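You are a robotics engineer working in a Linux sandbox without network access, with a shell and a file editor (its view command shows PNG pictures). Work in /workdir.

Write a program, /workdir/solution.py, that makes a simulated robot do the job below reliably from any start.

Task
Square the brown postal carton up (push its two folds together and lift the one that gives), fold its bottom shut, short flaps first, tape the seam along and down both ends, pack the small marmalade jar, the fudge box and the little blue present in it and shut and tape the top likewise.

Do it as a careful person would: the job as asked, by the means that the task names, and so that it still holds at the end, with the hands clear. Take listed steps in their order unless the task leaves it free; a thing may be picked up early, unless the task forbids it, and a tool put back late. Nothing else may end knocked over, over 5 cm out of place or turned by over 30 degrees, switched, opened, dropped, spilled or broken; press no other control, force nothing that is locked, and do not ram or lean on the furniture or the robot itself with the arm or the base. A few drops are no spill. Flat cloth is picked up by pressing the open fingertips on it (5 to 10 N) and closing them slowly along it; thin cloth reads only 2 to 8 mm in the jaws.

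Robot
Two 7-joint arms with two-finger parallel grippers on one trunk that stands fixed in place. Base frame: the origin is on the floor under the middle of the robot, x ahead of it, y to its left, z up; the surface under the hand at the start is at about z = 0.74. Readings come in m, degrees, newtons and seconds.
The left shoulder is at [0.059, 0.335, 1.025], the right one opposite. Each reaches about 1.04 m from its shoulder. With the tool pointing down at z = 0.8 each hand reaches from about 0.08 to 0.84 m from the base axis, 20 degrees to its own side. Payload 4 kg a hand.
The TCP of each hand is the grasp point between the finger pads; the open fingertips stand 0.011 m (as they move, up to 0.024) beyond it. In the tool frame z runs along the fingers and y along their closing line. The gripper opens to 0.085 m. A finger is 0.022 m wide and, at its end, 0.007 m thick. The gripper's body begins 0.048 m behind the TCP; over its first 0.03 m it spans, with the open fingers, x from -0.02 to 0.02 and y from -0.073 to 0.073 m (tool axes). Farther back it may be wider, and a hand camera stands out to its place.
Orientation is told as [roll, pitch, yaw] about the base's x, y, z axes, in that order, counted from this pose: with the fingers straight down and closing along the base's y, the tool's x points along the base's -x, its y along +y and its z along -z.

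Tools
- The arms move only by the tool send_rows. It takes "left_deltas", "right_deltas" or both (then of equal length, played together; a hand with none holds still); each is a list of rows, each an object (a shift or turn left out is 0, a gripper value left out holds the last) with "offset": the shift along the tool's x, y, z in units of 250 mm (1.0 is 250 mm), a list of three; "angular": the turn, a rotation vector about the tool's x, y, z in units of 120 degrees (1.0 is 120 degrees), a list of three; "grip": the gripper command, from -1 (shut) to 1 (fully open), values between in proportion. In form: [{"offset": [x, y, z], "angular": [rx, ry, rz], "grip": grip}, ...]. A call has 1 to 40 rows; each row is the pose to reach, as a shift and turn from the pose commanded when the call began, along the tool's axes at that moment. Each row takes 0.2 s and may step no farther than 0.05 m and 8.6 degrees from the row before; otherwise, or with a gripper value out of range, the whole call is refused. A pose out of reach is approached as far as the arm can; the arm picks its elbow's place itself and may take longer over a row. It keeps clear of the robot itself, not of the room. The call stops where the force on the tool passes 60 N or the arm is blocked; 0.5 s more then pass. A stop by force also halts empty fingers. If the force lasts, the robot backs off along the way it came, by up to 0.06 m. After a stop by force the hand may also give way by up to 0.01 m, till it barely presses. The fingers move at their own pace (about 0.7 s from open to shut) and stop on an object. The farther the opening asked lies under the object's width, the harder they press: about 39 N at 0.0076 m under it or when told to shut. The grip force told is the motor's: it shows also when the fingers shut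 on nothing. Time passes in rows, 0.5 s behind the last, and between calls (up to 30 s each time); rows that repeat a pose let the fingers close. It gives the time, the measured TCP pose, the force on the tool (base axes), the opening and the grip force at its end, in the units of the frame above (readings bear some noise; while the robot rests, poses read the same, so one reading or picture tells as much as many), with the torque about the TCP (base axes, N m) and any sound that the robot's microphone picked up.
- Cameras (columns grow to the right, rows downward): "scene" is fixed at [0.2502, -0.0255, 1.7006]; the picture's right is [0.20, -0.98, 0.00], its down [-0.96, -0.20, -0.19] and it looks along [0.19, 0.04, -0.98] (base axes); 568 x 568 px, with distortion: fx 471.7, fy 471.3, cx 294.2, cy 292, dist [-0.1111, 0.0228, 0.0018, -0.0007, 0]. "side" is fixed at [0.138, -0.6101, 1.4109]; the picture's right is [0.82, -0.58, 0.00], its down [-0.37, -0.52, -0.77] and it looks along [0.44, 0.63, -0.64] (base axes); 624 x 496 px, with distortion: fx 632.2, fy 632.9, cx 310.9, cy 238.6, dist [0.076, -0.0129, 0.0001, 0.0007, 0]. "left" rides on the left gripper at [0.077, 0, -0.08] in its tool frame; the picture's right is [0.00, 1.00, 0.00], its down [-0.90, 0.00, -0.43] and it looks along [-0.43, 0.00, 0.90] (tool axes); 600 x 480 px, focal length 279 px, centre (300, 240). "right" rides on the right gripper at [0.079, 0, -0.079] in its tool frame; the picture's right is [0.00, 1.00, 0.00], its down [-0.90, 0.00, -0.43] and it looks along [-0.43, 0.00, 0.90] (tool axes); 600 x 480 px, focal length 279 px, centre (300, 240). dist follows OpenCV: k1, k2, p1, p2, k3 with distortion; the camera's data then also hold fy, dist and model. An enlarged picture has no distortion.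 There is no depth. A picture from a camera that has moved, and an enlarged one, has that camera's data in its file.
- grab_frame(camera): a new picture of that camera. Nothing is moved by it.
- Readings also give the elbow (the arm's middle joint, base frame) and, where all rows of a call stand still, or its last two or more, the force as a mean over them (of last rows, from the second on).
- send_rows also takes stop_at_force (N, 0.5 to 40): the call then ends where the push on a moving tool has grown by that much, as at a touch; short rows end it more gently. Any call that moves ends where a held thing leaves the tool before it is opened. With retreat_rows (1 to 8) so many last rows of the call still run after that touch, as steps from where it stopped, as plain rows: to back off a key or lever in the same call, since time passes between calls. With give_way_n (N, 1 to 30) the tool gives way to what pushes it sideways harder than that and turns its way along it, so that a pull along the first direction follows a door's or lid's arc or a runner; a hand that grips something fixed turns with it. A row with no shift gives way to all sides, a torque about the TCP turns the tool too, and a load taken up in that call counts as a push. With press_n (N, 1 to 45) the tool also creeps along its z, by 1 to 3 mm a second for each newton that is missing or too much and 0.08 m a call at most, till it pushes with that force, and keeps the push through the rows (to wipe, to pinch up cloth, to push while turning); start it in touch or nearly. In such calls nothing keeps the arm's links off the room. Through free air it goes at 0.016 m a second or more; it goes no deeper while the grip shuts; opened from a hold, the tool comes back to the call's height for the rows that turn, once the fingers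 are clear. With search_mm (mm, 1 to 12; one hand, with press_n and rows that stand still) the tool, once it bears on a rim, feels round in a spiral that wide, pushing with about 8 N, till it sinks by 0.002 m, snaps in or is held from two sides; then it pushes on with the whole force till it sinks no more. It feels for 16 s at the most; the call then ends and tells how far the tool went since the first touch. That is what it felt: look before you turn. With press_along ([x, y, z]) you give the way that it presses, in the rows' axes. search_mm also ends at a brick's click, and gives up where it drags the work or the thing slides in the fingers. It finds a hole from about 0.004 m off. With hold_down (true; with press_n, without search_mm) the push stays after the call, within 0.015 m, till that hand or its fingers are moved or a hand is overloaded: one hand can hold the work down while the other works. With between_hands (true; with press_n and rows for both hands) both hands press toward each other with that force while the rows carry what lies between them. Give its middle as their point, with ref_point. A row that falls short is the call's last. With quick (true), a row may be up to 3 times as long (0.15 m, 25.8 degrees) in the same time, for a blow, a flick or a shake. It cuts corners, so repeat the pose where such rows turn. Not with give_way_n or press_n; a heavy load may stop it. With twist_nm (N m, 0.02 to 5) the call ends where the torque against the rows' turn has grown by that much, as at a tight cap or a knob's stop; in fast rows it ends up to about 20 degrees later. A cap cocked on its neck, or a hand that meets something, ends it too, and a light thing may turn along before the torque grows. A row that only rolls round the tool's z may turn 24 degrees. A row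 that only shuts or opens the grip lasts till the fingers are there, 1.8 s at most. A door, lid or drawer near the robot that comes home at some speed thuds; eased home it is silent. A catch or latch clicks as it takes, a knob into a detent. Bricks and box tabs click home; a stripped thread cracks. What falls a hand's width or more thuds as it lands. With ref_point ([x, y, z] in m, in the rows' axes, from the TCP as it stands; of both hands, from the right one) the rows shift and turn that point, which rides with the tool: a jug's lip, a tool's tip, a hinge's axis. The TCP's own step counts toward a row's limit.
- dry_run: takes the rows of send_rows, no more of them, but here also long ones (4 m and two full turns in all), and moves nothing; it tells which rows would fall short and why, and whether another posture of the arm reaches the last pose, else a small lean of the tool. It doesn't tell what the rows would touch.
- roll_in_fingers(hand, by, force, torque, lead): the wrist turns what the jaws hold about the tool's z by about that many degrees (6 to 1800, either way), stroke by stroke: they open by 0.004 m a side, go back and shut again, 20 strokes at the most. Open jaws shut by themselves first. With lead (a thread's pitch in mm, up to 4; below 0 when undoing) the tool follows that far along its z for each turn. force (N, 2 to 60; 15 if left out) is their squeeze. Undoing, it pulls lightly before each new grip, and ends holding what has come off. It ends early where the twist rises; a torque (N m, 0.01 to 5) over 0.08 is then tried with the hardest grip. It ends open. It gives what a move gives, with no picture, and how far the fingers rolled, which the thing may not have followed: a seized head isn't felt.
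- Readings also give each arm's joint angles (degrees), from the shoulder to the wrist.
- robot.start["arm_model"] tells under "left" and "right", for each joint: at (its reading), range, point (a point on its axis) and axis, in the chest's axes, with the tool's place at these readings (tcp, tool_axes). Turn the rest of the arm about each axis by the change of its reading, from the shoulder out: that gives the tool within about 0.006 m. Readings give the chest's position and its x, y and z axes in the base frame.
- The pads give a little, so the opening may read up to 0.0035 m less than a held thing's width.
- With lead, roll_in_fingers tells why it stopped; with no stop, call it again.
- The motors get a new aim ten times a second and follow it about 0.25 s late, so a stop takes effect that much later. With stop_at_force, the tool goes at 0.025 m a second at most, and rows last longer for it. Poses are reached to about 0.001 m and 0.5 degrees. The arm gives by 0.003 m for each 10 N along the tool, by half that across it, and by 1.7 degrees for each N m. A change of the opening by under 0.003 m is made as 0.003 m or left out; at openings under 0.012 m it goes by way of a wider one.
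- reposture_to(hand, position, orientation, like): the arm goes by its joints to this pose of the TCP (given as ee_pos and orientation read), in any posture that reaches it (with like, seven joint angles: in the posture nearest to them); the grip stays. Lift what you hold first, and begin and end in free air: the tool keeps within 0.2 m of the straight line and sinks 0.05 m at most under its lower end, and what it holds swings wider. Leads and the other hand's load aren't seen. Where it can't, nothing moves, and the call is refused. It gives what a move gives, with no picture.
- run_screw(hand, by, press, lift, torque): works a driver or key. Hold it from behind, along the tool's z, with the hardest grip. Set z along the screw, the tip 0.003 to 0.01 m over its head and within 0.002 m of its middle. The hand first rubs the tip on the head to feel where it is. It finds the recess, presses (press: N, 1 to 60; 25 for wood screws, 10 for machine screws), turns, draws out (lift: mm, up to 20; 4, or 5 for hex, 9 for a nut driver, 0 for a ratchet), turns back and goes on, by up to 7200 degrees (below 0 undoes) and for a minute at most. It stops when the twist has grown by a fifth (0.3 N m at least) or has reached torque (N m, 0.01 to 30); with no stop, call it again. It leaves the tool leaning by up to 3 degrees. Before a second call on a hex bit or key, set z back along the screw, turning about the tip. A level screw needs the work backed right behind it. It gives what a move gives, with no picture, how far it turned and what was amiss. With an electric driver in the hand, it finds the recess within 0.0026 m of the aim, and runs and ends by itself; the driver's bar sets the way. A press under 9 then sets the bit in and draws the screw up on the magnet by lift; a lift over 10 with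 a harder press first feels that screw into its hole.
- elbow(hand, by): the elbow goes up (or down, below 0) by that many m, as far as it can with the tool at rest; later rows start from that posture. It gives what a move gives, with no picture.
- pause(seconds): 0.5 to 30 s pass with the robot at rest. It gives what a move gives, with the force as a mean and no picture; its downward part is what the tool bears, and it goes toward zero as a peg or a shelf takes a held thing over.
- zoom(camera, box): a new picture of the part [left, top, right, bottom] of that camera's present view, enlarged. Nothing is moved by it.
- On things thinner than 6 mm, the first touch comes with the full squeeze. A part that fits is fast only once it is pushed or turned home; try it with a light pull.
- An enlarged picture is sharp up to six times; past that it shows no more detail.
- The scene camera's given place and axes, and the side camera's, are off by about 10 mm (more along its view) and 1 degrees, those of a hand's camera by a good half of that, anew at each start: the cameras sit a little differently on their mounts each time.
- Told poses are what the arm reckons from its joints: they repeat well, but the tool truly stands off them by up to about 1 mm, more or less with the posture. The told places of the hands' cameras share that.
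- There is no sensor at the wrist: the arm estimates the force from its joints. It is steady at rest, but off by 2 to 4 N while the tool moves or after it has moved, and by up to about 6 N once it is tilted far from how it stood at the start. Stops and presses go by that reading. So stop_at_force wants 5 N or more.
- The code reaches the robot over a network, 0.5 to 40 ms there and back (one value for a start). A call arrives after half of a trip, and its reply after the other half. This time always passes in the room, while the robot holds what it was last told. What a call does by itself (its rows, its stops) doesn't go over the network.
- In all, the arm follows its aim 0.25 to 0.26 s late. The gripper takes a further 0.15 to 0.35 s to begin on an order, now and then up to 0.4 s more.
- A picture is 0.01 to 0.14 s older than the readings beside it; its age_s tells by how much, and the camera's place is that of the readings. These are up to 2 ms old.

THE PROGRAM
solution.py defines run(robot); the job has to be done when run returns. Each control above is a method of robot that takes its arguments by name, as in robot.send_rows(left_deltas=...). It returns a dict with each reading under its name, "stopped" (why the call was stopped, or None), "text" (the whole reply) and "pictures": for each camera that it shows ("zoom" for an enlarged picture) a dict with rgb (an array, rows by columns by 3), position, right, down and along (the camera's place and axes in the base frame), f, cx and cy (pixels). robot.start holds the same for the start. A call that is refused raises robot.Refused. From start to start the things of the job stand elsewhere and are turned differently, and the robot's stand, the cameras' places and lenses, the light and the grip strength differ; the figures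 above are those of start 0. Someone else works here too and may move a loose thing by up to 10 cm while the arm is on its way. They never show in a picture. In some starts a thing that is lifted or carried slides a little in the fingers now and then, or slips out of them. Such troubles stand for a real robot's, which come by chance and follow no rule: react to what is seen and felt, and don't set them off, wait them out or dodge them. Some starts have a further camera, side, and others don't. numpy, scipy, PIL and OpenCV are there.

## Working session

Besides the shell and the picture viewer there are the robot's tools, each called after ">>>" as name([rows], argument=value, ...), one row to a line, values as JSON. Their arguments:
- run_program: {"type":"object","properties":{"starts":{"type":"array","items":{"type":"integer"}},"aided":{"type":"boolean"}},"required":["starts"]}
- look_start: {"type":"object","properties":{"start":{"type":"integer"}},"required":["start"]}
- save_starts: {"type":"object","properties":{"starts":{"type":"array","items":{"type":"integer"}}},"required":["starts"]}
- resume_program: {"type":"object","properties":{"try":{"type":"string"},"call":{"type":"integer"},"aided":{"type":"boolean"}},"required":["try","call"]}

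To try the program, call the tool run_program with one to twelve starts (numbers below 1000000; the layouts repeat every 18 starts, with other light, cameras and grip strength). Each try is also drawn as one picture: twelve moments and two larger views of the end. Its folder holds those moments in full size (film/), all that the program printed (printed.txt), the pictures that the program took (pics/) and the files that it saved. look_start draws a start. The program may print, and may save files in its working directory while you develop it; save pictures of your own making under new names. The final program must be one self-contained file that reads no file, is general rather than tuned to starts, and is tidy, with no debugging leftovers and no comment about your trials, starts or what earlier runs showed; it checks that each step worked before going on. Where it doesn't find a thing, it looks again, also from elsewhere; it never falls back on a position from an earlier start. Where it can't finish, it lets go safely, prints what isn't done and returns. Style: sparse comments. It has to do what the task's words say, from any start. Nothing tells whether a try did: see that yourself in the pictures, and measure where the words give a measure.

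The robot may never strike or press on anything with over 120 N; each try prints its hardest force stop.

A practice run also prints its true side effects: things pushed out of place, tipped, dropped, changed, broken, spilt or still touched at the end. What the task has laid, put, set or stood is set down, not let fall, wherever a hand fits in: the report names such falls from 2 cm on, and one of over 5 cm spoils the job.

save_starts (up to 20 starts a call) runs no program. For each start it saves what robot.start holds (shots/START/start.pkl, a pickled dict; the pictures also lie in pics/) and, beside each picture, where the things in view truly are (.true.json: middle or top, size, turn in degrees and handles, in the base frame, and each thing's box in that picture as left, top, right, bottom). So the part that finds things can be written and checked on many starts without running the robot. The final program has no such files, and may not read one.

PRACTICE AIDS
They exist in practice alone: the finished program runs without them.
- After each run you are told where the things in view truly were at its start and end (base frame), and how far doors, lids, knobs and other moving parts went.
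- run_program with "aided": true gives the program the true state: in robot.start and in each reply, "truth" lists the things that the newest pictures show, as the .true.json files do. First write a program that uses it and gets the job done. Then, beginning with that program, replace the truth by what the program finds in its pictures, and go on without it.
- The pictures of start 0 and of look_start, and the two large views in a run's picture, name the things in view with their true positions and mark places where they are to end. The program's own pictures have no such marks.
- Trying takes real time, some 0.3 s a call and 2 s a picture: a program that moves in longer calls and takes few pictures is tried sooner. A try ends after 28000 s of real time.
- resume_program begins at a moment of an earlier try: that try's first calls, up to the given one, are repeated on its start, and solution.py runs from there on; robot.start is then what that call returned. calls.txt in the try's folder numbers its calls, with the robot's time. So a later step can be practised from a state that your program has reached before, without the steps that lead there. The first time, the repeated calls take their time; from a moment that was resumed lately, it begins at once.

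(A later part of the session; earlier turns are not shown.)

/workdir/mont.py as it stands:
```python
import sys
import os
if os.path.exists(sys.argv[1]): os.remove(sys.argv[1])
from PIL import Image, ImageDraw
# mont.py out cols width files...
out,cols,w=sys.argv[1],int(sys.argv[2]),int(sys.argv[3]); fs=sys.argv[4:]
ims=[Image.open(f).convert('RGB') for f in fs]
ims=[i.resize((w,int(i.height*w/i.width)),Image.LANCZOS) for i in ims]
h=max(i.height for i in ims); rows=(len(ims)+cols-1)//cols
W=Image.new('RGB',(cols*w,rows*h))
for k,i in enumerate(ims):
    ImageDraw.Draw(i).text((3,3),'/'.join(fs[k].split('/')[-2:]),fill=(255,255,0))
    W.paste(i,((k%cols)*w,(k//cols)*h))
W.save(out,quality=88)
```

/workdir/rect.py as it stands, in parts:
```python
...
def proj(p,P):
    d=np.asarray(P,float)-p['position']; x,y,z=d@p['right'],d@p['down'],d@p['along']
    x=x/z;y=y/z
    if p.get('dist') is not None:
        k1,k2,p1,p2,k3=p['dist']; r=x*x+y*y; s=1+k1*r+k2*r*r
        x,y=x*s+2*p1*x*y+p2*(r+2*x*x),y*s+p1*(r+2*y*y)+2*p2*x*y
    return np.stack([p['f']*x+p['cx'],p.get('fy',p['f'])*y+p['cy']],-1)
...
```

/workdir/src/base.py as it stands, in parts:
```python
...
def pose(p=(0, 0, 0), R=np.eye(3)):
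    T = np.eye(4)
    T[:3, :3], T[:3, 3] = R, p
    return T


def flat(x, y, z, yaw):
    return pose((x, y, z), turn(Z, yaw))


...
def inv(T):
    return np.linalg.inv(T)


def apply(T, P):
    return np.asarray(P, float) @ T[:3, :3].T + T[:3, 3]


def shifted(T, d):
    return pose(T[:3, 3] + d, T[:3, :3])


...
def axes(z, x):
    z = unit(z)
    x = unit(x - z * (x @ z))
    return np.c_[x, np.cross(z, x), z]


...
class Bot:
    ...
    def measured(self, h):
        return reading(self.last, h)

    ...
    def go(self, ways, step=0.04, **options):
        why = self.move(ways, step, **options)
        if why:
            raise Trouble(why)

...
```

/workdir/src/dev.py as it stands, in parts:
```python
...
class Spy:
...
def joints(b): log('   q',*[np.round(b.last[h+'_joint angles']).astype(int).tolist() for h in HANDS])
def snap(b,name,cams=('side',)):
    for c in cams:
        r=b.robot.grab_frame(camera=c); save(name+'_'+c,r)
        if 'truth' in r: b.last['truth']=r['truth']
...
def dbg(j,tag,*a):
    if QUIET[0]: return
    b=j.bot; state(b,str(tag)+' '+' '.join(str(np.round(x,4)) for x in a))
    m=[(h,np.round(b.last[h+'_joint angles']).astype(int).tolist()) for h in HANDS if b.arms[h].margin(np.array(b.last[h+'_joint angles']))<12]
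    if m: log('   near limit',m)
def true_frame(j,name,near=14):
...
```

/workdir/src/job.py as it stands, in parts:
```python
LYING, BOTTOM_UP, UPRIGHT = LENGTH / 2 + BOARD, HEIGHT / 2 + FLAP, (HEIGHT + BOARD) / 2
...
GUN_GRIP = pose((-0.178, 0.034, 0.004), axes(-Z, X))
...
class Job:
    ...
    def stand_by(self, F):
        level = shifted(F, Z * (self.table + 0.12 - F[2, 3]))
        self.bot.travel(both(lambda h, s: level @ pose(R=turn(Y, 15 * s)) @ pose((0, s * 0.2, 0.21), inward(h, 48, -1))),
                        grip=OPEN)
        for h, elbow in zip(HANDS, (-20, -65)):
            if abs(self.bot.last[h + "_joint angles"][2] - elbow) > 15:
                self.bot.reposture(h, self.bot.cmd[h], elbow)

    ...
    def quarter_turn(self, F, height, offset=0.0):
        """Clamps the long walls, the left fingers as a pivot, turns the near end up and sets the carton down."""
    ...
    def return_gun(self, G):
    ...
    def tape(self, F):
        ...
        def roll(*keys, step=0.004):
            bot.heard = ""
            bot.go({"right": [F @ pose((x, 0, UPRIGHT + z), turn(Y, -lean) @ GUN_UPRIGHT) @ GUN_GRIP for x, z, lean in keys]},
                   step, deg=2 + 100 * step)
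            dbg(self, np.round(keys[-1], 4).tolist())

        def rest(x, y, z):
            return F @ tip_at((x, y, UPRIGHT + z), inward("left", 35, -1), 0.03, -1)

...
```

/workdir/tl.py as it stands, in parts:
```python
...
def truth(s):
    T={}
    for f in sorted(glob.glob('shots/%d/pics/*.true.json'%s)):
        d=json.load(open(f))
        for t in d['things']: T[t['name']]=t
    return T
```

```bash
cd /workdir; cat src/job.py; cat src/dev.py; cat src/x1.py; cat go.sh show.sh
```

```text
LYING, BOTTOM_UP, UPRIGHT = LENGTH / 2 + BOARD, HEIGHT / 2 + FLAP, (HEIGHT + BOARD) / 2

ROLLER = 0.0115
GUN_GRIP = pose((-0.178, 0.034, 0.004), axes(-Z, X))
GUN_UPRIGHT = np.c_[-Z, X, -Y]


class Job:
    def __init__(self, robot):
        self.bot = Bot(robot)
        self.table = 0.74

    def stand_by(self, F):
        level = shifted(F, Z * (self.table + 0.12 - F[2, 3]))
        self.bot.travel(both(lambda h, s: level @ pose(R=turn(Y, 15 * s)) @ pose((0, s * 0.2, 0.21), inward(h, 48, -1))),
                        grip=OPEN)
        for h, elbow in zip(HANDS, (-20, -65)):
            if abs(self.bot.last[h + "_joint angles"][2] - elbow) > 15:
                self.bot.reposture(h, self.bot.cmd[h], elbow)

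    def square(self, F):
        bot, w = self.bot, 0.05

        def folds(long, short, press):
            K = blend(F @ pose((0, (WIDTH - LENGTH) / 2, BOARD)), self.work @ pose((0, WIDTH / 2, BOARD + 0.001)),
                      np.clip((long - 15) / 65, 0, 1))
            left, right = LENGTH * vec(0, cos(long), sin(long)), WIDTH * vec(0, -cos(short), sin(short))
            d = unit(left - right) * press / 2
            return {"left": K @ tip_at(left - d, inward("left", max(11, short - 26), -1), w, 1),
                    "right": K @ tip_at(right + d, inward("right", max(12, long - 36), -1), w, 1)}

        bot.travel({h: shifted(T, 0.1 * Z) for h, T in folds(0, 2, -0.016).items()}, self.table + 0.2, grip=w)
        bot.go(folds(0, 2, -0.016), 0.01)
        bot.go(chain(folds(0, *k) for k in ((2, 0.008), (5, 0.012), (5, 0.03), (10, 0.03), (15, 0.024), (25, 0.016))), 0.003)
        dbg(self, "25", np.linalg.norm(bot.tip("left", 1) - bot.tip("right", 1)))
        bot.go(chain(folds(a, 25, np.interp(a, [0, 35, 65], [0.016, 0.008, 0.005])) for a in range(10, 81, 10)), 0.01, deg=4)
        dbg(self, 105)
        for a in (35, 45, 51):
            bot.go(folds(80, a, 0.003), 0.006)
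            dbg(self, a + 80)
        bot.pause(8)
        for a in (35, 20, 10):
            bot.go(folds(82, a, 0.003), 0.008)
            dbg(self, a + 82)
        bot.go(folds(82, 7, -0.002), 0.008)
        bot.go({h: [shifted(T, self.work[:3, :3] @ (0, SIDE[h] * y, z)) for y, z in ((0.025, 0), (0.05, 0.06))]
                for h, T in bot.cmd.items()}, 0.006)
        dbg(self, "off")
        self.stand_by(self.work)

    def quarter_turn(self, F, height, offset=0.0):
        """Clamps the long walls, the left fingers as a pivot, turns the near end up and sets the carton down."""
        bot = self.bot

        def clamp(a, lift, out):
            level = blend(F, self.work, a / 90)
            level[2, 3] = self.table + (F[2, 3] - self.table) * cos(a) + height * sin(a) + lift
            middle, reach = turn(Y, a) @ (offset * X), (WIDTH / 2 + BOARD + out) * Y
            return {"left": level @ tip_at(middle + reach, turn(Y, 25) @ inward("left", 52, -1), 0, 1),
                    "right": level @ tip_at(middle - reach, turn(Y, a - 50) @ inward("right", 54, -1), OPEN, 1)}

        bot.grip(["left"], 0)
        bot.go(clamp(0, 0.06, 0.04))
        bot.go(clamp(0, 0, 0.02), 0.02)
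        bot.go(clamp(0, 0, -0.004), 0.004)
        dbg(self, "clamped"); joints(bot)
        bot.go(chain(clamp(a, 0.012, -0.004) for a in range(0, 91, 10)), 0.015, deg=5)
        dbg(self, "turned"); joints(bot)
        bot.go(clamp(90, 0.001, -0.004), 0.003)
        dbg(self, "down")
        bot.go(chain([clamp(90, 0.001, 0.015), clamp(90, 0.06, 0.04)]), 0.008)
        self.stand_by(self.work)

    def fold_short(self, F):
        bot = self.bot

        def fingers(a, off=0.0):
            r, out = np.interp(a, [20, 70], [0.055, 0.042]), BOARD / 2 + off
            x = (LENGTH + BOARD) / 2 - r * sin(a) + out * cos(a)
            z = HEIGHT / 2 - BOARD + r * cos(a) + out * sin(a)
            tilts = {"left": turn(X, -np.interp(a, [30, 100], [22, 10])) @ turn(Y, 5),
                     "right": turn(Y, -np.interp(a, [100, 145], [22, 12]))}
            return both(lambda h, s: F @ tip_at((s * x, 0, z), tilts[h] @ axes(-Z, X), 0,
                                                s * np.interp(a, [70, 90], [-1, 1])))

        bot.travel(fingers(0, 0.02), F[2, 3] + 0.2, grip=0)
        dbg(self, "short0")
        for seg in ((0, 15, 30), (45, 60), (75, 90), (105, 120), (130, 141)):
            bot.go(chain(map(fingers, seg)), 0.006)
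            dbg(self, seg[-1])
        bot.pause(15)
        bot.go(chain([fingers(120), fingers(90), fingers(60, 0.005), fingers(50, 0.04)]), 0.012)
        bot.go({h: shifted(T, 0.05 * Z) for h, T in bot.cmd.items()})
        self.stand_by(F)

    def fold_long(self, F):
        bot, w = self.bot, 0.07

        def fingers(a, off=0.0):
            r, out = np.interp(a, [40, 70], [0.06, 0.04]), BOARD / 2 + off
            y = (WIDTH + BOARD) / 2 - r * sin(a) + out * cos(a)
            z = HEIGHT / 2 + r * cos(a) + out * sin(a)
            return both(lambda h, s: F @ tip_at((0, s * y, z), inward(h, 40, -1), w, np.interp(a, [45, 55], [1, -1])))

        bot.travel(fingers(0, 0.025), grip=w)
        for seg in ((0, 15, 30), (45, 55, 65), (75, 90), (96,)):
            bot.go(chain(map(fingers, seg)), 0.006)
            dbg(self, seg[-1])
        bot.pause(6)
        bot.go(chain([fingers(70), fingers(45), fingers(25, 0.01)]), 0.012)
        self.stand_by(F)

    def hold_shut(self, F):
        def fingers(z, w):
            return {"left": F @ tip_at((-0.045, 0, UPRIGHT + z), turn(Z, 60) @ inward("left", 25, -1), w, -1)}

        self.bot.travel(fingers(0.085, 0.07), grip=0.07)
        self.bot.go(fingers(0.025, 0.07), 0.008)
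        dbg(self, "hold")
        self.bot.go(fingers(0.012, 0.045), 0.003, grip=0.045)
        self.bot.go(fingers(-0.005, 0.045), 0.004)
        dbg(self, "hold")

    def gun_raised(self, G, t):
        """The gun tipped up about its nose, which stays on the table so that it does not swing in the fingers."""
        stand = flat(0.46, min(-0.56, self.work[1, 3] - 0.35), G[2, 3] + 0.001, -30)
        return blend(G, stand, t) @ about(vec(ROLLER, 0, -0.029), Y, 45 * t)

    def take_gun(self, G):
        bot = self.bot
        bot.travel({"right": shifted(G @ GUN_GRIP, 0.1 * Z)}, self.table + 0.3, grip=0.06)
        bot.go({"right": G @ GUN_GRIP}, 0.015)
        bot.grip(["right"], 0)
        gun(bot)
        bot.go({"right": [self.gun_raised(G, t) @ GUN_GRIP for t in np.linspace(0, 1, 10)]}, 0.012, deg=3)
        bot.go({"right": shifted(bot.cmd["right"], 0.05 * Z)}, 0.01)
        gun(bot)
        bot.reposture("right", self.gun_ready(), -50)
        gun(bot)

    def gun_ready(self):
        return flat(0.42, self.work[1, 3] - 0.21, self.table + 0.23, -30) @ pose(R=GUN_UPRIGHT) @ GUN_GRIP

    def return_gun(self, G):
        bot = self.bot
        bot.go({"right": self.gun_ready()}, 0.025, deg=4)
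        bot.reposture("right", shifted(self.gun_raised(G, 1) @ GUN_GRIP, 0.05 * Z), 10)
        gun(bot)
        bot.go({"right": [self.gun_raised(G, t) @ GUN_GRIP for t in np.linspace(1, 0, 10)]}, 0.01, deg=3)
        gun(bot)
        bot.grip(["right"], 0.06)
        bot.go({"right": shifted(bot.cmd["right"], 0.12 * Z)}, 0.02)

    def tape(self, F):
        bot, r, wall, rim = self.bot, ROLLER, LENGTH / 2 + BOARD, LENGTH / 2 - BOARD

        def roll(*keys, step=0.004):
            bot.heard = ""
            bot.go({"right": [F @ pose((x, 0, UPRIGHT + z), turn(Y, -lean) @ GUN_UPRIGHT) @ GUN_GRIP for x, z, lean in keys]},
                   step, deg=2 + 100 * step)
            dbg(self, np.round(keys[-1], 4).tolist())

        def rest(x, y, z):
            return F @ tip_at((x, y, UPRIGHT + z), inward("left", 35, -1), 0.03, -1)

        roll((wall + 0.01, 0.05, -5), (wall + r + 0.015, 0.02, -6), step=0.025)
        roll((wall + r + 0.01, -0.06, -6), step=0.012)
        joints(bot)
        roll((wall + r - 0.011, -0.06, -6))
        roll((wall + r - 0.011, -0.012, -6))
        roll((wall + r - 0.009, 0, -6), (wall, r - 0.004, -6))
        roll((rim, r - 0.0025, -5), (rim - 0.015, r - 0.0025, -3))
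        roll((0.02, r - 0.0025, 5), step=0.006)
        bot.go({"left": shifted(bot.cmd["left"], 0.03 * Z)}, 0.01)
        bot.travel({"left": rest(-0.03, 0.09, 0.03)}, grip=0.03)
        bot.go({"left": [rest(0.04, 0.09, 0.02), rest(0.04, 0.06, 0.01)]})
        bot.go({"left": rest(0.04, 0.06, -0.004)}, 0.004)
        dbg(self, "held")
        roll((-0.08, r - 0.005, 35), step=0.006)
        roll((-rim, r - 0.006, 42))
        roll((-rim - 0.01, r - 0.005, 45), (-wall - 0.016, 0.002, 48), step=0.003)
        roll((-wall - r - 0.012, -0.003, 50), (-wall - r - 0.01, -0.022, 50))
        roll((-wall - r + 0.009, -0.022, 50))
        roll((-wall - r + 0.009, -0.058, 50))
        joints(bot)
        roll((-wall - r + 0.003, -0.06, 45), (-wall - r + 0.002, -0.06, 34))
        roll((-wall - 0.04, -0.05, 34), (-wall - 0.035, 0.04, 20), (-0.05, 0.06, 5), step=0.02)

import pickle
_LOG=open('log.txt','w')
def log(*a):
    _LOG.write(' '.join(str(np.round(x,4).tolist()) if isinstance(x,(np.ndarray,float)) else str(x) for x in a)+'\n'); _LOG.flush()
def save(name,r):
    p=next(iter(r['pictures'].values()))
    cv2.imwrite(name+'.png',p['rgb'][...,::-1])
    pickle.dump(dict(p,truth=r.get('truth')),open(name+'.pkl','wb'))
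def tr(r):
    return {t['name'].replace('brown postal carton','c').strip():t for t in r.get('truth',[])}
def extra(r):
    s=''
    for k in r:
        if not any(w in k for w in ('ee_pos','orientation','force','torque','opening','joint','elbow','chest','truth','pictures','text','clock','stopped','arm_model')): s+=' !%s:%s'%(k,r[k])
    if r['stopped']: s+=' STOP '+r['stopped'][:70]
    return s
class Spy:
    def __init__(s,robot): s.r=robot; s.start=robot.start; s.Refused=robot.Refused; s.n=0
    def __getattr__(s,k):
        def f(**kw):
            r=getattr(s.r,k)(**kw); s.n+=1
            if k not in('grab_frame','zoom','dry_run') and extra(r): log('   #%d'%s.n,extra(r)); open('texts.txt','a').write(r['text'][:600]+'\n\n')
            return r
        return f
def state(b,tag=''):
    r=b.last; T=tr(r)
    s='#%d %s'%(getattr(b.robot,'n',0),tag)
    if 'c' in T: s+=' C%s y%s t%s'%(T['c']['centre'],T['c'].get('yaw'),T['c'].get('tilt'))
    s+=' '+' '.join('%s=%d'%(''.join(w[0] for w in n.split()[1:]),round(t['now'])) for n,t in sorted(T.items()) if 'now' in t and abs(t['now'])>2.5 and abs(t['now']-90)>1.5 and n not in('c left wall','c right wall'))
    s+=' FL%s FR%s'%(np.round(r['left_wrist_force']).astype(int).tolist(),np.round(r['right_wrist_force']).astype(int).tolist())
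    if 'red tape gun' in T and b.opening('right')<0.03 and b.opening('right')>0.015: s+=' g%s'%(apply(inv(b.measured('right')),T['red tape gun']['centre'])*1000).round().astype(int).tolist()
    log(s)
def joints(b): log('   q',*[np.round(b.last[h+'_joint angles']).astype(int).tolist() for h in HANDS])
def snap(b,name,cams=('side',)):
    for c in cams:
        r=b.robot.grab_frame(camera=c); save(name+'_'+c,r)
        if 'truth' in r: b.last['truth']=r['truth']
def gun(b,tag=''):
    r=b.last; T=tr(r); g=T.get('red tape gun',{})
    s='#%d %s gun %s y%s t%s FR%s TR%s op%.4f q%s'%(getattr(b.robot,'n',0),tag,g.get('centre'),g.get('yaw'),g.get('tilt'),r['right_wrist_force'],r['right_torque'],r['right_opening'],np.round(r['right_joint angles']).astype(int).tolist())
    if g: s+=' inhand %s'%apply(inv(b.measured('right')),g['centre']).round(3).tolist()
    s+=' '.join(str(T[n]) for n in T if 'tape' in n and 'gun' not in n)
    log(s)
def zoom(b,name,P,w=220,cam='side'):
    if not hasattr(b,'cam'): b.cam=b.robot.grab_frame(camera=cam)['pictures'][cam]
    p=b.cam
    d=np.asarray(P)-p['position']; u,v=p['f']*(d@p['right'])/(d@p['along'])+p['cx'],p['f']*(d@p['down'])/(d@p['along'])+p['cy']
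    r=b.robot.zoom(camera=cam,box=[int(u-w/2),int(v-w/2),int(u+w/2),int(v+w/2)]); save(name,r)

QUIET=[False]
def dbg(j,tag,*a):
    if QUIET[0]: return
    b=j.bot; state(b,str(tag)+' '+' '.join(str(np.round(x,4)) for x in a))
    m=[(h,np.round(b.last[h+'_joint angles']).astype(int).tolist()) for h in HANDS if b.arms[h].margin(np.array(b.last[h+'_joint angles']))<12]
    if m: log('   near limit',m)
def true_frame(j,name,near=14):
    b=j.bot; T={}
    for c in ('left','right','scene'):
        snap(b,name,(c,)); T.update(tr(b.last))
    state(b,name); joints(b)
    w=T['c back wall']; l=unit(np.array(w['centre'])-w['pivot']); ax=unit(w['axis'])
    if 'c' in T: m=(np.array(T['c']['centre'])+w['centre'])/2
    else: m=(np.array(T['c left wall']['centre'])+T['c right wall']['centre'])/2
    if abs(ax[2])>0.9: yaw=T['c']['yaw'] if 'c' in T else T['c inside']['yaw']
    else:
        d=np.array(T['c back top flap']['pivot'])-T['c back bottom flap']['pivot']; yaw=np.degrees(np.arctan2(d[1],d[0]))
    yaw=near+wrap(yaw-near,180)
    log('   frame',m,yaw,b.last['clock'])
    return flat(*m,yaw)

def run(robot):
    j=Job(Spy(robot)); j.work=flat(0.435,-0.175,0.74,12); bot=j.bot; QUIET[0]=True
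    j.square(flat(0.4,-0.19,0.74,0))
    j.quarter_turn(true_frame(j,'a'),BOTTOM_UP)
    j.fold_short(true_frame(j,'b'))
    j.fold_long(true_frame(j,'c'))
    F=true_frame(j,'d'); G=pose((0.562,-0.561,0.769))
    j.hold_shut(F); j.take_gun(G); QUIET[0]=False; j.tape(F); j.return_gun(G)
    bot.go({'left':shifted(bot.cmd['left'],0.05*Z)}); j.stand_by(j.work)
    j.quarter_turn(true_frame(j,'e'),LYING)
    j.quarter_turn(true_frame(j,'f'),UPRIGHT,-0.015)
    true_frame(j,'g')
    bot.travel({'left':pose((0.45,0.03,1.0),axes(-Z,X)),'right':pose((0.45,-0.25,1.03),inward('right',100,-1))},grip=0.055); snap(bot,'h',('right',)); log(bot.measured('left'))
cat src/base.py src/job.py src/dev.py src/x1.py > solution.py
# show.sh cols width pattern
rm -f v/a.jpg; d=$(ls -d runs/* | tail -1); echo $d; cat $d/log.txt; tail -3 $d/printed.txt; tail -1 $d/calls.txt
[ -n "$3" ] && python3 mont.py v/a.jpg $1 $2 $(eval ls $d/$3) 2>&1 | tail -1
true
```

```bash
cd /workdir; cat tl.py; python3 -c "
from tl import truth
import numpy as np
for s in range(18):
    T=truth(s)
    if s==0:
        for k,v in T.items(): print(k, {a:b for a,b in v.items() if a not in('box','name')})
    o=[]
    for k,v in T.items():
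        if 'leaflet' in k or 'tray' in k or 'card' in k or 'sheet' in k: o.append((k[:12],v.get('centre'),v.get('yaw'),v.get('size')))
    print(s,o)
" | cut -c1-260
```

```text
import json,pickle,glob
def truth(s):
    T={}
    for f in sorted(glob.glob('shots/%d/pics/*.true.json'%s)):
        d=json.load(open(f))
        for t in d['things']: T[t['name']]=t
    return T
brown postal carton {'centre': [0.445, -0.061, 0.742], 'size': [0.21, 0.111, 0.004], 'yaw': -125.0, 'tilt': 0, 'foot_top_z': [0.74, 0.743]}
small marmalade jar {'centre': [0.358, 0.213, 0.772], 'size': [0.052, 0.052, 0.057], 'yaw': 83.0, 'tilt': 0, 'foot_top_z': [0.744, 0.801]}
brown postal carton inside {'top': [0.404, -0.033, 0.818], 'size': [0.198, 0.138], 'yaw': -125.0}
fudge box {'centre': [0.437, 0.204, 0.76], 'size': [0.09, 0.048, 0.032], 'yaw': 86.0, 'tilt': 0, 'foot_top_z': [0.744, 0.776]}
little blue present {'centre': [0.516, 0.195, 0.762], 'size': [0.085, 0.052, 0.036], 'yaw': 81.0, 'tilt': 0, 'foot_top_z': [0.744, 0.78]}
red present tray {'centre': [0.437, 0.204, 0.746], 'size': [0.15, 0.25, 0.012], 'yaw': 83.0, 'tilt': 0, 'foot_top_z': [0.74, 0.752]}
brown postal carton back wall {'centre': [0.359, -0.184, 0.751], 'moves': 'turns', 'axis': [-0.82, 0.57, 0.0], 'pivot': [0.299, -0.27, 0.749], 'now': 178.0, 'shut_open': [90.0, 0.0]}
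brown postal carton left wall {'centre': [0.462, -0.036, 0.748], 'moves': 'turns', 'axis': [-0.82, 0.57, 0.0], 'pivot': [0.419, -0.098, 0.749], 'now': 2.0, 'shut_open': [90.0, 0.0]}
brown postal carton back top flap {'centre': [0.436, -0.238, 0.751], 'handles': [[0.46, -0.255, 0.751]], 'moves': 'turns', 'axis': [0.57, 0.82, 0.0], 'pivot': [0.405, -0.216, 0.751], 'now': 0.0, 'shut_open': [90.0, 0.0]}
brown postal carton left top flap {'centre': [0.536, -0.088, 0.748], 'handles': [[0.56, -0.105, 0.748]], 'moves': 'turns', 'axis': [0.57, 0.82, -0.03], 'pivot': [0.504, -0.066, 0.748], 'now': 0.0, 'shut_open': [90.0, 0.0]}
brown postal carton front top flap {'centre': [0.522, -0.114, 0.742], 'handles': [[0.546, -0.132, 0.742]], 'moves': 'turns', 'axis': [-0.57, -0.82, 0.0], 'pivot': [0.49, -0.093, 0.742], 'now': 0.0, 'shut_open': [90.0, 0.0]}
brown postal carton right wall {'centre': [0.342, -0.209, 0.744], 'moves': 'turns', 'axis': [-0.82, 0.57, 0.0], 'pivot': [0.385, -0.147, 0.743], 'now': 2.0, 'shut_open': [90.0, 0.0]}
brown postal carton right top flap {'centre': [0.416, -0.26, 0.744], 'handles': [[0.44, -0.277, 0.744]], 'moves': 'turns', 'axis': [-0.57, -0.82, 0.03], 'pivot': [0.384, -0.238, 0.744], 'now': -0.0, 'shut_open': [90.0, 0.0]}
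brown postal carton back bottom flap {'centre': [0.282, -0.13, 0.751], 'handles': [[0.238, -0.141, 0.751]], 'moves': 'turns', 'axis': [-0.57, -0.82, 0.0], 'pivot': [0.313, -0.152, 0.751], 'now': 0.0, 'shut_open': [90.0, 0.0]}
brown postal carton left bottom flap {'centre': [0.388, 0.015, 0.748], 'handles': [[0.35, 0.013, 0.749]], 'moves': 'turns', 'axis': [-0.57, -0.82, 0.03], 'pivot': [0.419, -0.007, 0.748], 'now': 0.0, 'shut_open': [90.0, 0.0]}
brown postal carton front bottom flap {'centre': [0.368, -0.007, 0.742], 'handles': [[0.363, 0.038, 0.742]], 'moves': 'turns', 'axis': [0.57, 0.82, 0.0], 'pivot': [0.399, -0.029, 0.742], 'now': 0.0, 'shut_open': [90.0, 0.0]}
0 [('red present ', [0.437, 0.204, 0.746], 83.0, [0.15, 0.25, 0.012])]
1 [('red present ', [0.558, 0.146, 0.746], -20.0, [0.15, 0.25, 0.012])]
2 [('red present ', [0.413, 0.112, 0.746], -167.0, [0.15, 0.25, 0.012]), ('carton leafl', [0.72, -0.241, 0.873], -72.0, [0.42, 0.193, 0.265])]
3 [('red present ', [0.4, 0.105, 0.746], 122.0, [0.15, 0.25, 0.012]), ('carton leafl', [0.729, -0.222, 0.873], -102.0, [0.42, 0.193, 0.265])]
4 [('red present ', [0.52, 0.176, 0.746], 152.0, [0.15, 0.25, 0.012]), ('carton leafl', [0.778, -0.097, 0.873], -90.0, [0.42, 0.193, 0.265])]
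5 [('red present ', [0.518, 0.141, 0.746], 111.0, [0.15, 0.25, 0.012]), ('carton leafl', [0.86, -0.27, 0.873], -90.0, [0.42, 0.193, 0.265])]
6 [('red present ', [0.619, 0.066, 0.746], -21.0, [0.15, 0.25, 0.012])]
7 [('red present ', [0.336, 0.134, 0.746], -164.0, [0.15, 0.25, 0.012])]
8 [('red present ', [0.399, 0.242, 0.746], 109.0, [0.15, 0.25, 0.012])]
9 [('red present ', [0.448, 0.125, 0.746], -121.0, [0.15, 0.25, 0.012])]
10 [('red present ', [0.36, 0.176, 0.746], -35.0, [0.15, 0.25, 0.012])]
11 [('red present ', [0.387, 0.108, 0.746], -97.0, [0.15, 0.25, 0.012]), ('carton leafl', [0.76, -0.17, 0.873], -90.0, [0.42, 0.193, 0.265])]
12 [('red present ', [0.339, 0.048, 0.746], -29.0, [0.15, 0.25, 0.012])]
13 [('red present ', [0.414, 0.068, 0.746], 46.0, [0.15, 0.25, 0.012]), ('carton leafl', [0.775, -0.181, 0.873], -91.0, [0.42, 0.193, 0.265])]
14 [('red present ', [0.396, 0.05, 0.746], -69.0, [0.15, 0.25, 0.012])]
15 [('red present ', [0.378, 0.243, 0.746], -29.0, [0.15, 0.25, 0.012]), ('carton leafl', [0.777, -0.072, 0.873], -101.0, [0.42, 0.193, 0.265])]
16 [('red present ', [0.557, 0.301, 0.746], 158.0, [0.15, 0.25, 0.012]), ('carton leafl', [0.81, -0.12, 0.873], -90.0, [0.42, 0.193, 0.265])]
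17 [('red present ', [0.608, 0.111, 0.746], -84.0, [0.15, 0.25, 0.012])]
```

View /workdir/start0/pics/000_side.png

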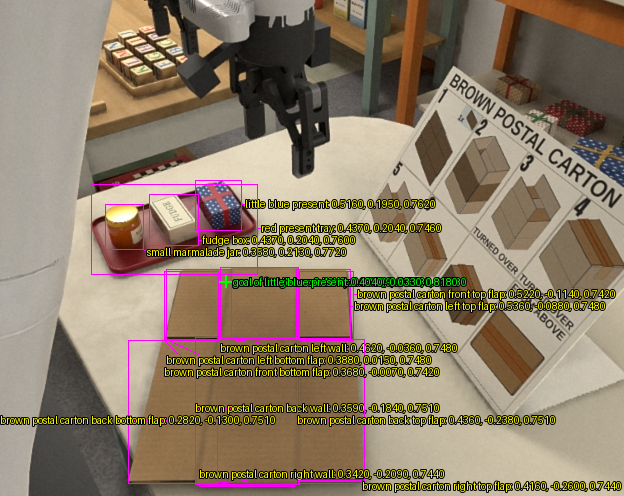

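```bash
cd /workdir; python3 - <<'E'
s=open('src/job.py').read()
a=s.index("        roll((wall + 0.01, 0.05, -5)"); b=s.index("        roll((0.02, r - 0.0025, 5)")
s=s[:a]+'''        roll((wall + 0.01, 0.05, -10), (wall + r + 0.015, 0.02, -15), step=0.025)
        roll((wall + r + 0.01, -0.06, -15), step=0.012)
        joints(bot)
        roll((wall + r - 0.004, -0.06, -15))
        roll((wall + r - 0.011, -0.06, -15))
        roll((wall + r - 0.011, -0.012, -15))
        roll((wall + r - 0.009, 0, -15), (wall + 0.003, r - 0.001, -14))
        roll((rim, r + 0.001, -10))
        roll((rim - 0.015, r - 0.0025, -5))
'''+s[b:]
s=s.replace('''rest(0.04, 0.06, -0.004)}, 0.004)''','''rest(0.04, 0.06, -0.007)}, 0.004)''')
s=s.replace('''            dbg(self, np.round(keys[-1], 4).tolist())''','''            dbg(self, np.round(keys[-1], 4).tolist(), apply(inv(F), apply(bot.measured("right") @ inv(GUN_GRIP), (0, 0, 0))) - (0, 0, UPRIGHT), np.array(bot.last["right_torque"]))''')
open('src/job.py','w').write(s)
E
cat > src/x1.py <<'E'

def run(robot):
    j=Job(Spy(robot)); j.work=flat(0.435,-0.175,0.74,12); bot=j.bot
    F=flat(.435,-.174,.871,13); G=pose((0.562,-0.561,0.769))
    snap(bot,'p',('right','left'))
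    j.tape(F); snap(bot,'q',('right','left')); j.return_gun(G)
    bot.go({'left':shifted(bot.cmd['left'],0.05*Z)}); j.stand_by(j.work)
    j.quarter_turn(true_frame(j,'e'),LYING)
    true_frame(j,'f'); snap(bot,'f',('side',))
E
sh go.sh; grep -n "" runs/039_start11/log.txt | sed -n 18,60p | cut -c1-200
```

```text
18:#63 [0.135, 0.02, -6.0]  C[0.417, -0.099, 0.871] y-168.0 t90  FL[-2, 1, 10] FR[-2, -2, -2] g[37, -17, 6]
19:#64 [0.13, -0.06, -6.0]  C[0.417, -0.099, 0.871] y-168.0 t90  FL[-2, 1, 10] FR[-2, -4, -2] g[37, -17, 6]
20:   q [86, 37, 34, 83, -4, 46, -42] [-28, 71, -45, 61, -43, 88, -71]
21:#65 [0.109, -0.06, -6.0]  C[0.417, -0.099, 0.871] y-167.0 t90  FL[-2, 1, 10] FR[2, -1, -2] g[37, -19, 6]
22:#66 [0.109, -0.012, -6.0]  C[0.417, -0.099, 0.871] y-167.0 t90  FL[-2, 1, 10] FR[2, -2, -2] g[37, -19, 6]
23:#67 [0.1085, 0.0075, -6.0]  C[0.417, -0.099, 0.871] y-167.0 t90  FL[-2, 1, 10] FR[0, -3, 1] g[37, -18, 6]
24:   #68  !heard:rip
25:#68 [0.0865, 0.009, -3.0]  C[0.417, -0.099, 0.871] y-167.0 t90  FL[-2, 1, 10] FR[5, 0, 5] g[36, -21, 6]
26:   #69  !heard:rip
27:#69 [0.02, 0.009, 5.0]  C[0.417, -0.099, 0.871] y-167.0 t90  FL[-2, 1, 9] FR[-2, -2, 10] g[34, -28, 5]
28:   #70  !heard:rip STOP stopped in row 3 (left hand): the held thing left the tool; the comman
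29:#74 held  C[0.417, -0.099, 0.871] y-167.0 t90  FL[0, 0, 10] FR[-1, -2, 5] g[41, -16, 3]
30:   #75  !heard:rip, rip, rip, rip
31:#75 [-0.08, 0.0065, 35.0]  C[0.417, -0.1, 0.871] y-167.0 t90  FL[1, -1, 9] FR[-2, -3, 3] g[38, -18, 3]
32:   #76  !heard:rip, rip
33:#76 [-0.1015, 0.0055, 42.0]  C[0.417, -0.1, 0.871] y-167.0 t90  FL[1, -1, 9] FR[-1, -2, 6] g[38, -19, 3]
34:#77 [-0.1245, 0.002, 48.0]  C[0.417, -0.1, 0.871] y-167.0 t90  FL[1, 0, 10] FR[-1, -3, -2] g[38, -16, 3]
35:#78 [-0.13, -0.022, 50.0]  C[0.417, -0.1, 0.871] y-167.0 t90  FL[1, 0, 10] FR[-3, -1, -2] g[38, -17, 3]
36:   near limit [('right', [-85, 59, -61, 135, -24, 71, 6])]
37:   #79  !heard:rip
38:#79 [-0.111, -0.022, 50.0]  C[0.419, -0.099, 0.871] y-167.0 t90  FL[3, 0, 9] FR[-8, -5, -1] g[40, -14, 2]
39:   #80  !heard:rip
40:#80 [-0.111, -0.058, 50.0]  C[0.419, -0.099, 0.871] y-167.0 t90  FL[3, 0, 9] FR[-6, -5, 0] g[39, -14, 2]
41:   q [19, 30, -25, 99, -21, 26, 56] [-79, 64, -56, 133, -22, 66, 6]
42:   #81  !heard:snap
43:#81 [-0.118, -0.06, 34.0]  C[0.421, -0.099, 0.871] y-166.0 t90  FL[4, 0, 8] FR[-8, -6, 2] g[40, -15, 2]
44:#82 [-0.05, 0.06, 5.0]  C[0.42, -0.099, 0.871] y-166.0 t90  FL[3, -1, 8] FR[-2, -4, -2] g[40, -17, 4]
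45:#84  gun [0.411, -0.471, 0.897] y-30.0 t80 FR[-1.0, -3.0, -1.7] TR[0.29, -0.41, -0.54] op0.0220 q[-22, 46, 10, 72, -6, 107, 2] inhand [0.045, -0.018, 0.027]
46:#85  gun [0.424, -0.509, 0.769] y0.0 t1 FR[-0.2, -2.9, -3.2] TR[0.4, 0.05, -0.09] op0.0220 q[-32, 36, 0, 119, 1, 26, 30] inhand [0.04, -0.018, 0.004]
47:#94 e C[0.419, -0.099, 0.871] y-166.0 t90  FL[1, -1, 1] FR[0, 0, 1]
48:   q [-7, 19, -20, 103, -51, 59, 87] [-76, 41, -65, 90, -12, 83, 125]
49:   frame [0.438, -0.1735, 0.871] 14.0 231.6
50:#98 clamped  C[0.42, -0.099, 0.871] y-166.0 t90  FL[-3, 6, 3] FR[3, -7, 2]
51:   q [1, 46, -30, 114, -80, 33, 118] [-74, 80, -69, 116, 5, 32, 154]
52:#99 turned  C[0.418, -0.1, 0.858] y119.0 t89  FL[0, 5, 1] FR[2, -9, 1]
53:   q [1, 48, -30, 113, -78, 33, 118] [-36, 69, -41, 75, -7, 89, 85]
54:#100 down  C[0.419, -0.1, 0.849] y118.0 t89  FL[-1, 4, 3] FR[1, -9, 2]
55:#105 f C[0.418, -0.1, 0.849] y103.0 t90  FL[2, -1, 0] FR[2, -1, 1]
56:   q [-8, 19, -22, 103, -50, 59, 86] [-76, 40, -64, 90, -12, 82, 126]
57:   frame [0.4345, -0.175, 0.849] 12.4174 251.9
58:#109 clamped  C[0.42, -0.1, 0.849] y103.0 t90  FL[0, 9, 2] FR[1, -10, 2]
59:   q [2, 50, -30, 116, -85, 32, 126] [-77, 83, -68, 120, 10, 28, 152]
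60:#110 turned  C[0.418, -0.1, 0.806] y12.0 t89  FL[-1, 5, 3] FR[0, -10, 1]
```

>>> resume_program(try="039_start11", call=62, aided=true)

```text
start 11: the program ran to its end; ended at 255 s after 50 calls; force stops 0; side effects: none; picture: runs/040_start11/film.png
truly, at the start (base frame, m): brown postal carton middle [0.4, -0.115, 0.742], turned -90.0 degrees; small marmalade jar middle [0.466, 0.098, 0.772], turned -97.0 degrees; brown postal carton inside top [0.35, -0.115, 0.818], turned -90.0 degrees; fudge box middle [0.387, 0.108, 0.76], turned -94.0 degrees; little blue present middle [0.308, 0.118, 0.762], turned -99.0 degrees; brown postal carton back top flap middle [0.494, -0.265, 0.751], turned to 0.0 degrees (shut 90.0, open 0.0); brown postal carton right top flap middle [0.49, -0.295, 0.744], turned to -0.0 degrees (shut 90.0, open 0.0); brown postal carton back wall middle [0.4, -0.265, 0.751], turned to 178.0 degrees (shut 90.0, open 0.0); brown postal carton right wall middle [0.4, -0.295, 0.744], turned to 2.0 degrees (shut 90.0, open 0.0); red present tray middle [0.387, 0.108, 0.746], turned -97.0 degrees; brown postal carton front top flap middle [0.494, -0.115, 0.742], turned to 0.0 degrees (shut 90.0, open 0.0); brown postal carton left top flap middle [0.49, -0.085, 0.748], turned to 0.0 degrees (shut 90.0, open 0.0); brown postal carton back bottom flap middle [0.306, -0.265, 0.751], turned to 0.0 degrees (shut 90.0, open 0.0); brown postal carton left wall middle [0.4, -0.085, 0.748], turned to 2.0 degrees (shut 90.0, open 0.0); brown postal carton right bottom flap middle [0.31, -0.295, 0.744], turned to -0.0 degrees (shut 90.0, open 0.0); carton leaflet middle [0.76, -0.17, 0.873], turned -90.0 degrees
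truly, at the end (base frame, m): brown postal carton middle [0.418, -0.1, 0.849], turned 102.0 degrees; small marmalade jar middle [0.466, 0.098, 0.772], turned -97.0 degrees; fudge box middle [0.387, 0.108, 0.76], turned -94.0 degrees; little blue present middle [0.308, 0.118, 0.762], turned -99.0 degrees; brown postal carton right top flap middle [0.346, -0.193, 0.955], turned to 0.0 degrees (shut 90.0, open 0.0); brown postal carton right wall middle [0.434, -0.174, 0.955], turned to 90.4 degrees (shut 90.0, open 0.0); brown postal carton right bottom flap middle [0.485, -0.163, 0.917], turned to 90.0 degrees (shut 90.0, open 0.0); brown postal carton back top flap middle [0.359, -0.269, 0.849], turned to 1.3 degrees (shut 90.0, open 0.0); brown postal carton back wall middle [0.451, -0.25, 0.849], turned to 89.6 degrees (shut 90.0, open 0.0); brown postal carton front bottom flap middle [0.48, -0.125, 0.849], turned to 90.3 degrees (shut 90.0, open 0.0); brown postal carton front top flap middle [0.326, -0.12, 0.849], turned to 0.6 degrees (shut 90.0, open 0.0); brown postal carton back bottom flap middle [0.497, -0.2, 0.848], turned to 90.2 degrees (shut 90.0, open 0.0); red tape gun middle [0.422, -0.51, 0.769], turned 0.0 degrees; red present tray middle [0.387, 0.108, 0.746], turned -97.0 degrees; brown postal carton left top flap middle [0.347, -0.195, 0.742], turned to 0.2 degrees (shut 90.0, open 0.0); brown postal carton left wall middle [0.434, -0.175, 0.742], turned to 90.4 degrees (shut 90.0, open 0.0)
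truly, parts that move: brown postal carton back top flap turns from 90 (shut) to 0 (open) degrees: 0 at the start, 0 to 2.2 on the way, 1.3 at the end; brown postal carton right top flap turns from 90 (shut) to 0 (open) degrees: -0 at the start, -0 to -0 on the way, 0 at the end; brown postal carton back wall turns from 90 (shut) to 0 (open) degrees: 178 at the start, 46.8 to 178 on the way, 89.6 at the end; brown postal carton right wall turns from 90 (shut) to 0 (open) degrees: 2 at the start, 2 to 133.2 on the way, 90.4 at the end; brown postal carton front top flap turns from 90 (shut) to 0 (open) degrees: 0 at the start, 0 to 1.4 on the way, 0.6 at the end; brown postal carton left top flap turns from 90 (shut) to 0 (open) degrees: 0 at the start, 0 to 0.2 on the way, 0.2 at the end; brown postal carton back bottom flap turns from 90 (shut) to 0 (open) degrees: 0 at the start, 0 to 90.3 on the way, 90.2 at the end; brown postal carton left wall turns from 90 (shut) to 0 (open) degrees: 2 at the start, 2 to 133.2 on the way, 90.4 at the end
```

```bash
cd /workdir; bash show.sh 3 500 '{p_right,q_right,e_right,e_left,f_left,f_side}.png' | cut -c1-220
```

```text
runs/040_start11
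#3 [0.135, 0.02, -15.0] [0.1342 0.0011 0.0191] [-0.3  -0.33 -0.53] C[0.417, -0.099, 0.871] y-168.0 t90  FL[-2, 1, 10] FR[-2, -2, -2] g[37, -17, 5]
#4 [0.13, -0.06, -15.0] [ 1.293e-01  1.000e-04 -6.130e-02] [-0.47 -0.31 -0.71] C[0.417, -0.099, 0.871] y-168.0 t90  FL[-2, 1, 10] FR[-2, -3, -2] g[37, -17, 6]
   q [86, 37, 34, 83, -4, 46, -42] [-24, 74, -44, 53, -44, 91, -82]
#5 [0.116, -0.06, -15.0] [ 1.186e-01 -1.000e-04 -6.100e-02] [-0.2  -0.69 -0.71] C[0.417, -0.099, 0.871] y-168.0 t90  FL[-2, 1, 10] FR[0, -2, -2] g[36, -18, 5]
#6 [0.109, -0.06, -15.0] [ 0.1134 -0.     -0.0616] [-0.04 -0.91 -0.59] C[0.417, -0.099, 0.871] y-167.0 t90  FL[-2, 1, 10] FR[2, -2, -2] g[36, -18, 6]
   #7  !heard:rip, rip
#7 [0.109, -0.012, -15.0] [ 0.1128 -0.0005 -0.0137] [-0.12 -0.88 -0.68] C[0.417, -0.099, 0.871] y-167.0 t90  FL[-2, 1, 10] FR[1, -4, -3] g[37, -18, 5]
#8 [0.1115, 0.0105, -14.0] [ 0.1096 -0.0005  0.0104] [-0.34 -0.33 -0.6 ] C[0.417, -0.099, 0.871] y-167.0 t90  FL[-2, 1, 10] FR[-2, -2, -2] g[37, -18, 6]
   #9  !heard:rip
#9 [0.1015, 0.0125, -10.0] [0.0981 0.0019 0.014 ] [-0.09  0.07 -0.73] C[0.417, -0.099, 0.871] y-167.0 t90  FL[-2, 1, 9] FR[-2, -2, 1] g[37, -18, 6]
   #10  !heard:rip
#10 [0.0865, 0.009, -5.0] [0.0838 0.0008 0.0126] [-0.36  0.05 -0.72] C[0.417, -0.099, 0.871] y-167.0 t90  FL[-2, 1, 9] FR[-1, -2, 8] g[37, -17, 4]
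   #11  !heard:rip, rip
#11 [0.02, 0.009, 5.0] [0.0192 0.0012 0.0124] [-0.14 -0.2  -0.51] C[0.417, -0.099, 0.871] y-167.0 t90  FL[-2, 1, 9] FR[0, -2, 10] g[36, -17, 4]
   #12  STOP stopped in row 3 (left hand): the held thing left the tool; the comman
#16 held  C[0.417, -0.1, 0.871] y-167.0 t90  FL[-1, 1, 13] FR[-2, -2, -1] g[37, -17, 4]
   #17  !heard:rip, rip, rip, rip, rip
#17 [-0.08, 0.0065, 35.0] [-0.0801  0.0004  0.0115] [-0.26 -0.31 -0.43] C[0.417, -0.1, 0.871] y-167.0 t90  FL[-1, 1, 13] FR[-1, -2, 1] g[36, -17, 3]
   #18  !heard:rip
#18 [-0.1015, 0.0055, 42.0] [-0.1014 -0.0002  0.011 ] [-0.25 -0.53 -0.54] C[0.417, -0.1, 0.871] y-167.0 t90  FL[-1, 0, 13] FR[-2, -2, 3] g[36, -17, 4]
#19 [-0.1245, 0.002, 48.0] [-1.259e-01 -1.000e-04  6.400e-03] [-0.53 -0.12 -0.58] C[0.417, -0.1, 0.871] y-167.0 t90  FL[-1, 1, 13] FR[-1, -2, -1] g[37, -17, 3]
#20 [-0.13, -0.022, 50.0] [-1.306e-01 -1.000e-04 -1.790e-02] [-0.54 -0.09 -0.53] C[0.417, -0.1, 0.871] y-167.0 t90  FL[-1, 0, 13] FR[-2, -2, -1] g[36, -16, 3]
   near limit [('right', [-85, 58, -61, 134, -24, 72, 5])]
   #21  !heard:rip
#21 [-0.111, -0.022, 50.0] [-0.1168  0.002  -0.0192] [-0.37  0.52 -0.67] C[0.418, -0.1, 0.871] y-167.0 t90  FL[-1, 0, 13] FR[-7, -5, -2] g[38, -15, 4]
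   #22  !heard:rip
#22 [-0.111, -0.058, 50.0] [-0.1155  0.0019 -0.0539] [-0.42  0.36 -0.55] C[0.418, -0.1, 0.871] y-167.0 t90  FL[-1, 0, 13] FR[-6, -4, -1] g[38, -15, 4]
   q [18, 30, -25, 100, -21, 26, 56] [-80, 63, -57, 133, -22, 68, 6]
   #23  !heard:snap
#23 [-0.118, -0.06, 34.0] [-0.1226  0.0015 -0.0552] [-0.61  0.15 -0.61] C[0.418, -0.1, 0.871] y-167.0 t90  FL[0, 0, 12] FR[-7, -5, 2] g[38, -16, 4]
#24 [-0.05, 0.06, 5.0] [-0.0512  0.001   0.0639] [-0.45 -0.21 -0.48] C[0.418, -0.1, 0.871] y-167.0 t90  FL[0, 0, 12] FR[-2, -2, -2] g[38, -17, 5]
#28  gun [0.42, -0.478, 0.918] y-30.0 t47 FR[-0.5, -1.1, -2.5] TR[0.15, -0.16, -0.25] op0.0220 q[-22, 46, 10, 72, -6, 107, 2] inhand [0.038, -0.017, 0.005]
#29  gun [0.422, -0.509, 0.769] y0.0 t1 FR[1.9, -0.9, -3.9] TR[0.36, 0.15, 0.04] op0.0220 q[-32, 36, -1, 119, 1, 25, 31] inhand [0.038, -0.018, 0.004]
#38 e C[0.418, -0.099, 0.871] y-167.0 t90  FL[0, -1, 1] FR[1, -4, 2]
   q [-8, 19, -22, 103, -51, 59, 86] [-76, 41, -65, 90, -12, 82, 125]
   frame [0.4355, -0.1735, 0.871] 13.0 234.9
#42 clamped  C[0.419, -0.099, 0.871] y-167.0 t90  FL[-1, 8, 4] FR[2, -8, 1]
   q [1, 46, -29, 114, -80, 34, 118] [-75, 80, -70, 118, 7, 30, 152]
#43 turned  C[0.419, -0.1, 0.858] y113.0 t89  FL[0, 5, 2] FR[-1, -7, 2]
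   q [1, 48, -29, 113, -78, 33, 118] [-36, 69, -42, 76, -7, 89, 85]
#44 down  C[0.42, -0.101, 0.849] y112.0 t89  FL[0, 4, 4] FR[0, -10, 3]
#49 f C[0.418, -0.1, 0.849] y102.0 t90  FL[1, -1, 1] FR[1, -1, 1]
   q [-8, 19, -22, 103, -50, 60, 86] [-77, 42, -66, 90, -11, 82, 124]
   frame [0.4345, -0.175, 0.849] 12.4174 255.2
112 255.3 s grab_frame
```

```bash
cd /workdir; ls -la v/a.jpg
```

```text
-rw-r--r-- 1 agent agent 211601 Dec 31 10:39 v/a.jpg
```

View /workdir/v/a.jpg

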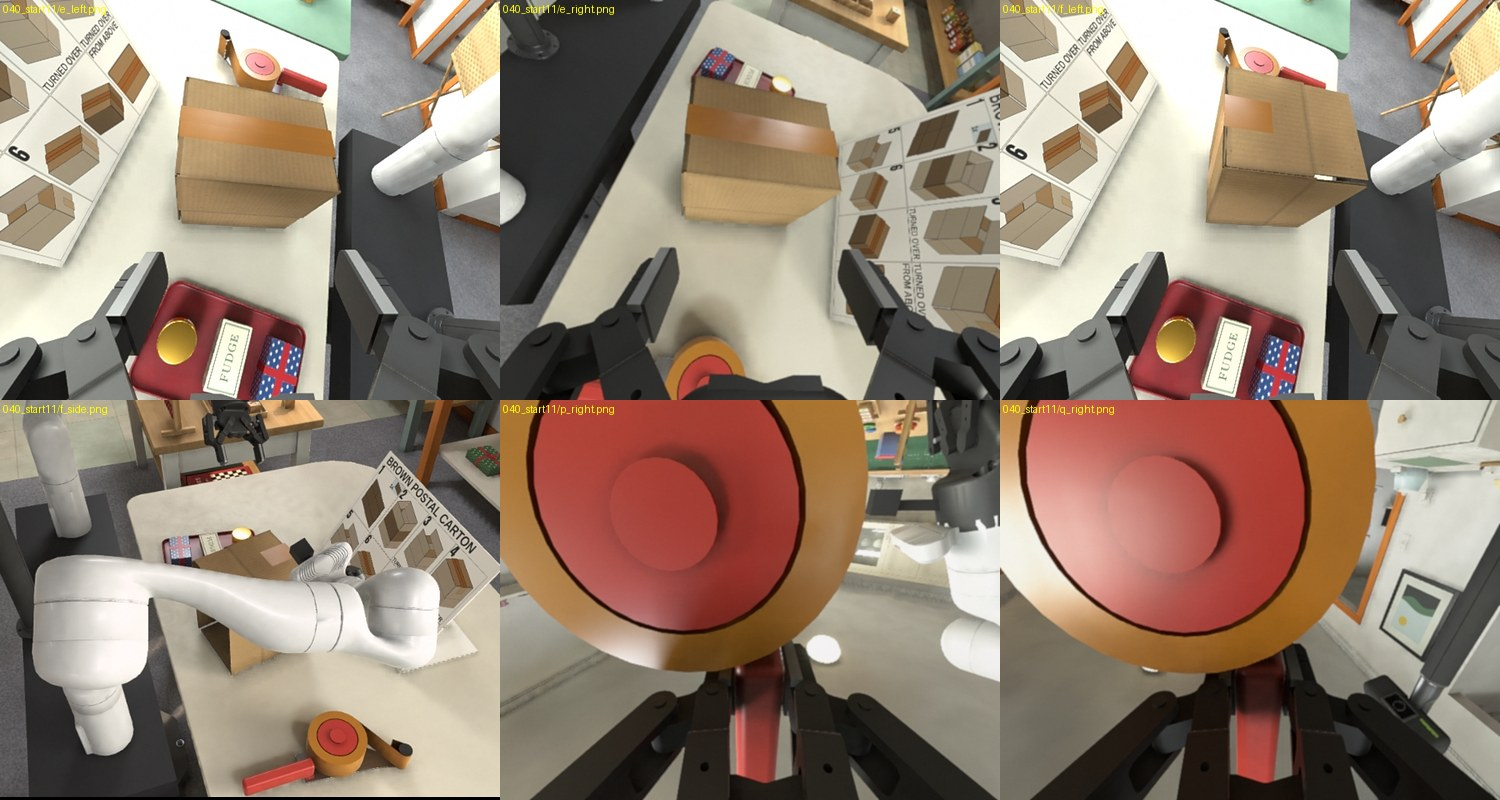

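```bash
cd /workdir; cat rect.py | head -40; cat > t2.py <<'E'
import pickle,cv2,numpy as np
exec(open('src/base.py').read())
from rect import proj
p=pickle.load(open('runs/039_start11/h_right.pkl','rb'))
T=pose((.4498,.03,1.0001),axes(-Z,X))
im=cv2.resize(p['rgb'][...,::-1],None,fx=3,fy=3,interpolation=cv2.INTER_CUBIC)
for x in np.arange(-.06,.121,.02):
    for z in np.arange(-.16,.021,.02):
        u=proj(p,apply(T,[(x,0,z)]))[0]*3+1
        cv2.circle(im,tuple(u.astype(int)),2,(0,255,0) if abs(x)>1e-6 and abs(z)>1e-6 else (0,0,255),-1)
u=proj(p,apply(T,[(0.02,0,-.07)]))[0]*3
x0,y0=int(max(0,u[0]-380)),int(max(0,u[1]-380))
cv2.imwrite('v/a.jpg',im[y0:y0+760,x0:x0+760]); print(p['position'])
E
python3 t2.py
```

```text
import pickle,numpy as np,cv2
def proj(p,P):
    d=np.asarray(P,float)-p['position']; x,y,z=d@p['right'],d@p['down'],d@p['along']
    x=x/z;y=y/z
    if p.get('dist') is not None:
        k1,k2,p1,p2,k3=p['dist']; r=x*x+y*y; s=1+k1*r+k2*r*r
        x,y=x*s+2*p1*x*y+p2*(r+2*x*x),y*s+p1*(r+2*y*y)+2*p2*x*y
    return np.stack([p['f']*x+p['cx'],p.get('fy',p['f'])*y+p['cy']],-1)
def back(p,u,v,z):
    d=np.array(p['along'])+(u-p['cx'])/p['f']*np.array(p['right'])+(v-p['cy'])/p['f']*np.array(p['down'])
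    return np.array(p['position'])+d*(z-p['position'][2])/d[2]
[ 0.4511 -0.3417  1.0928]
```

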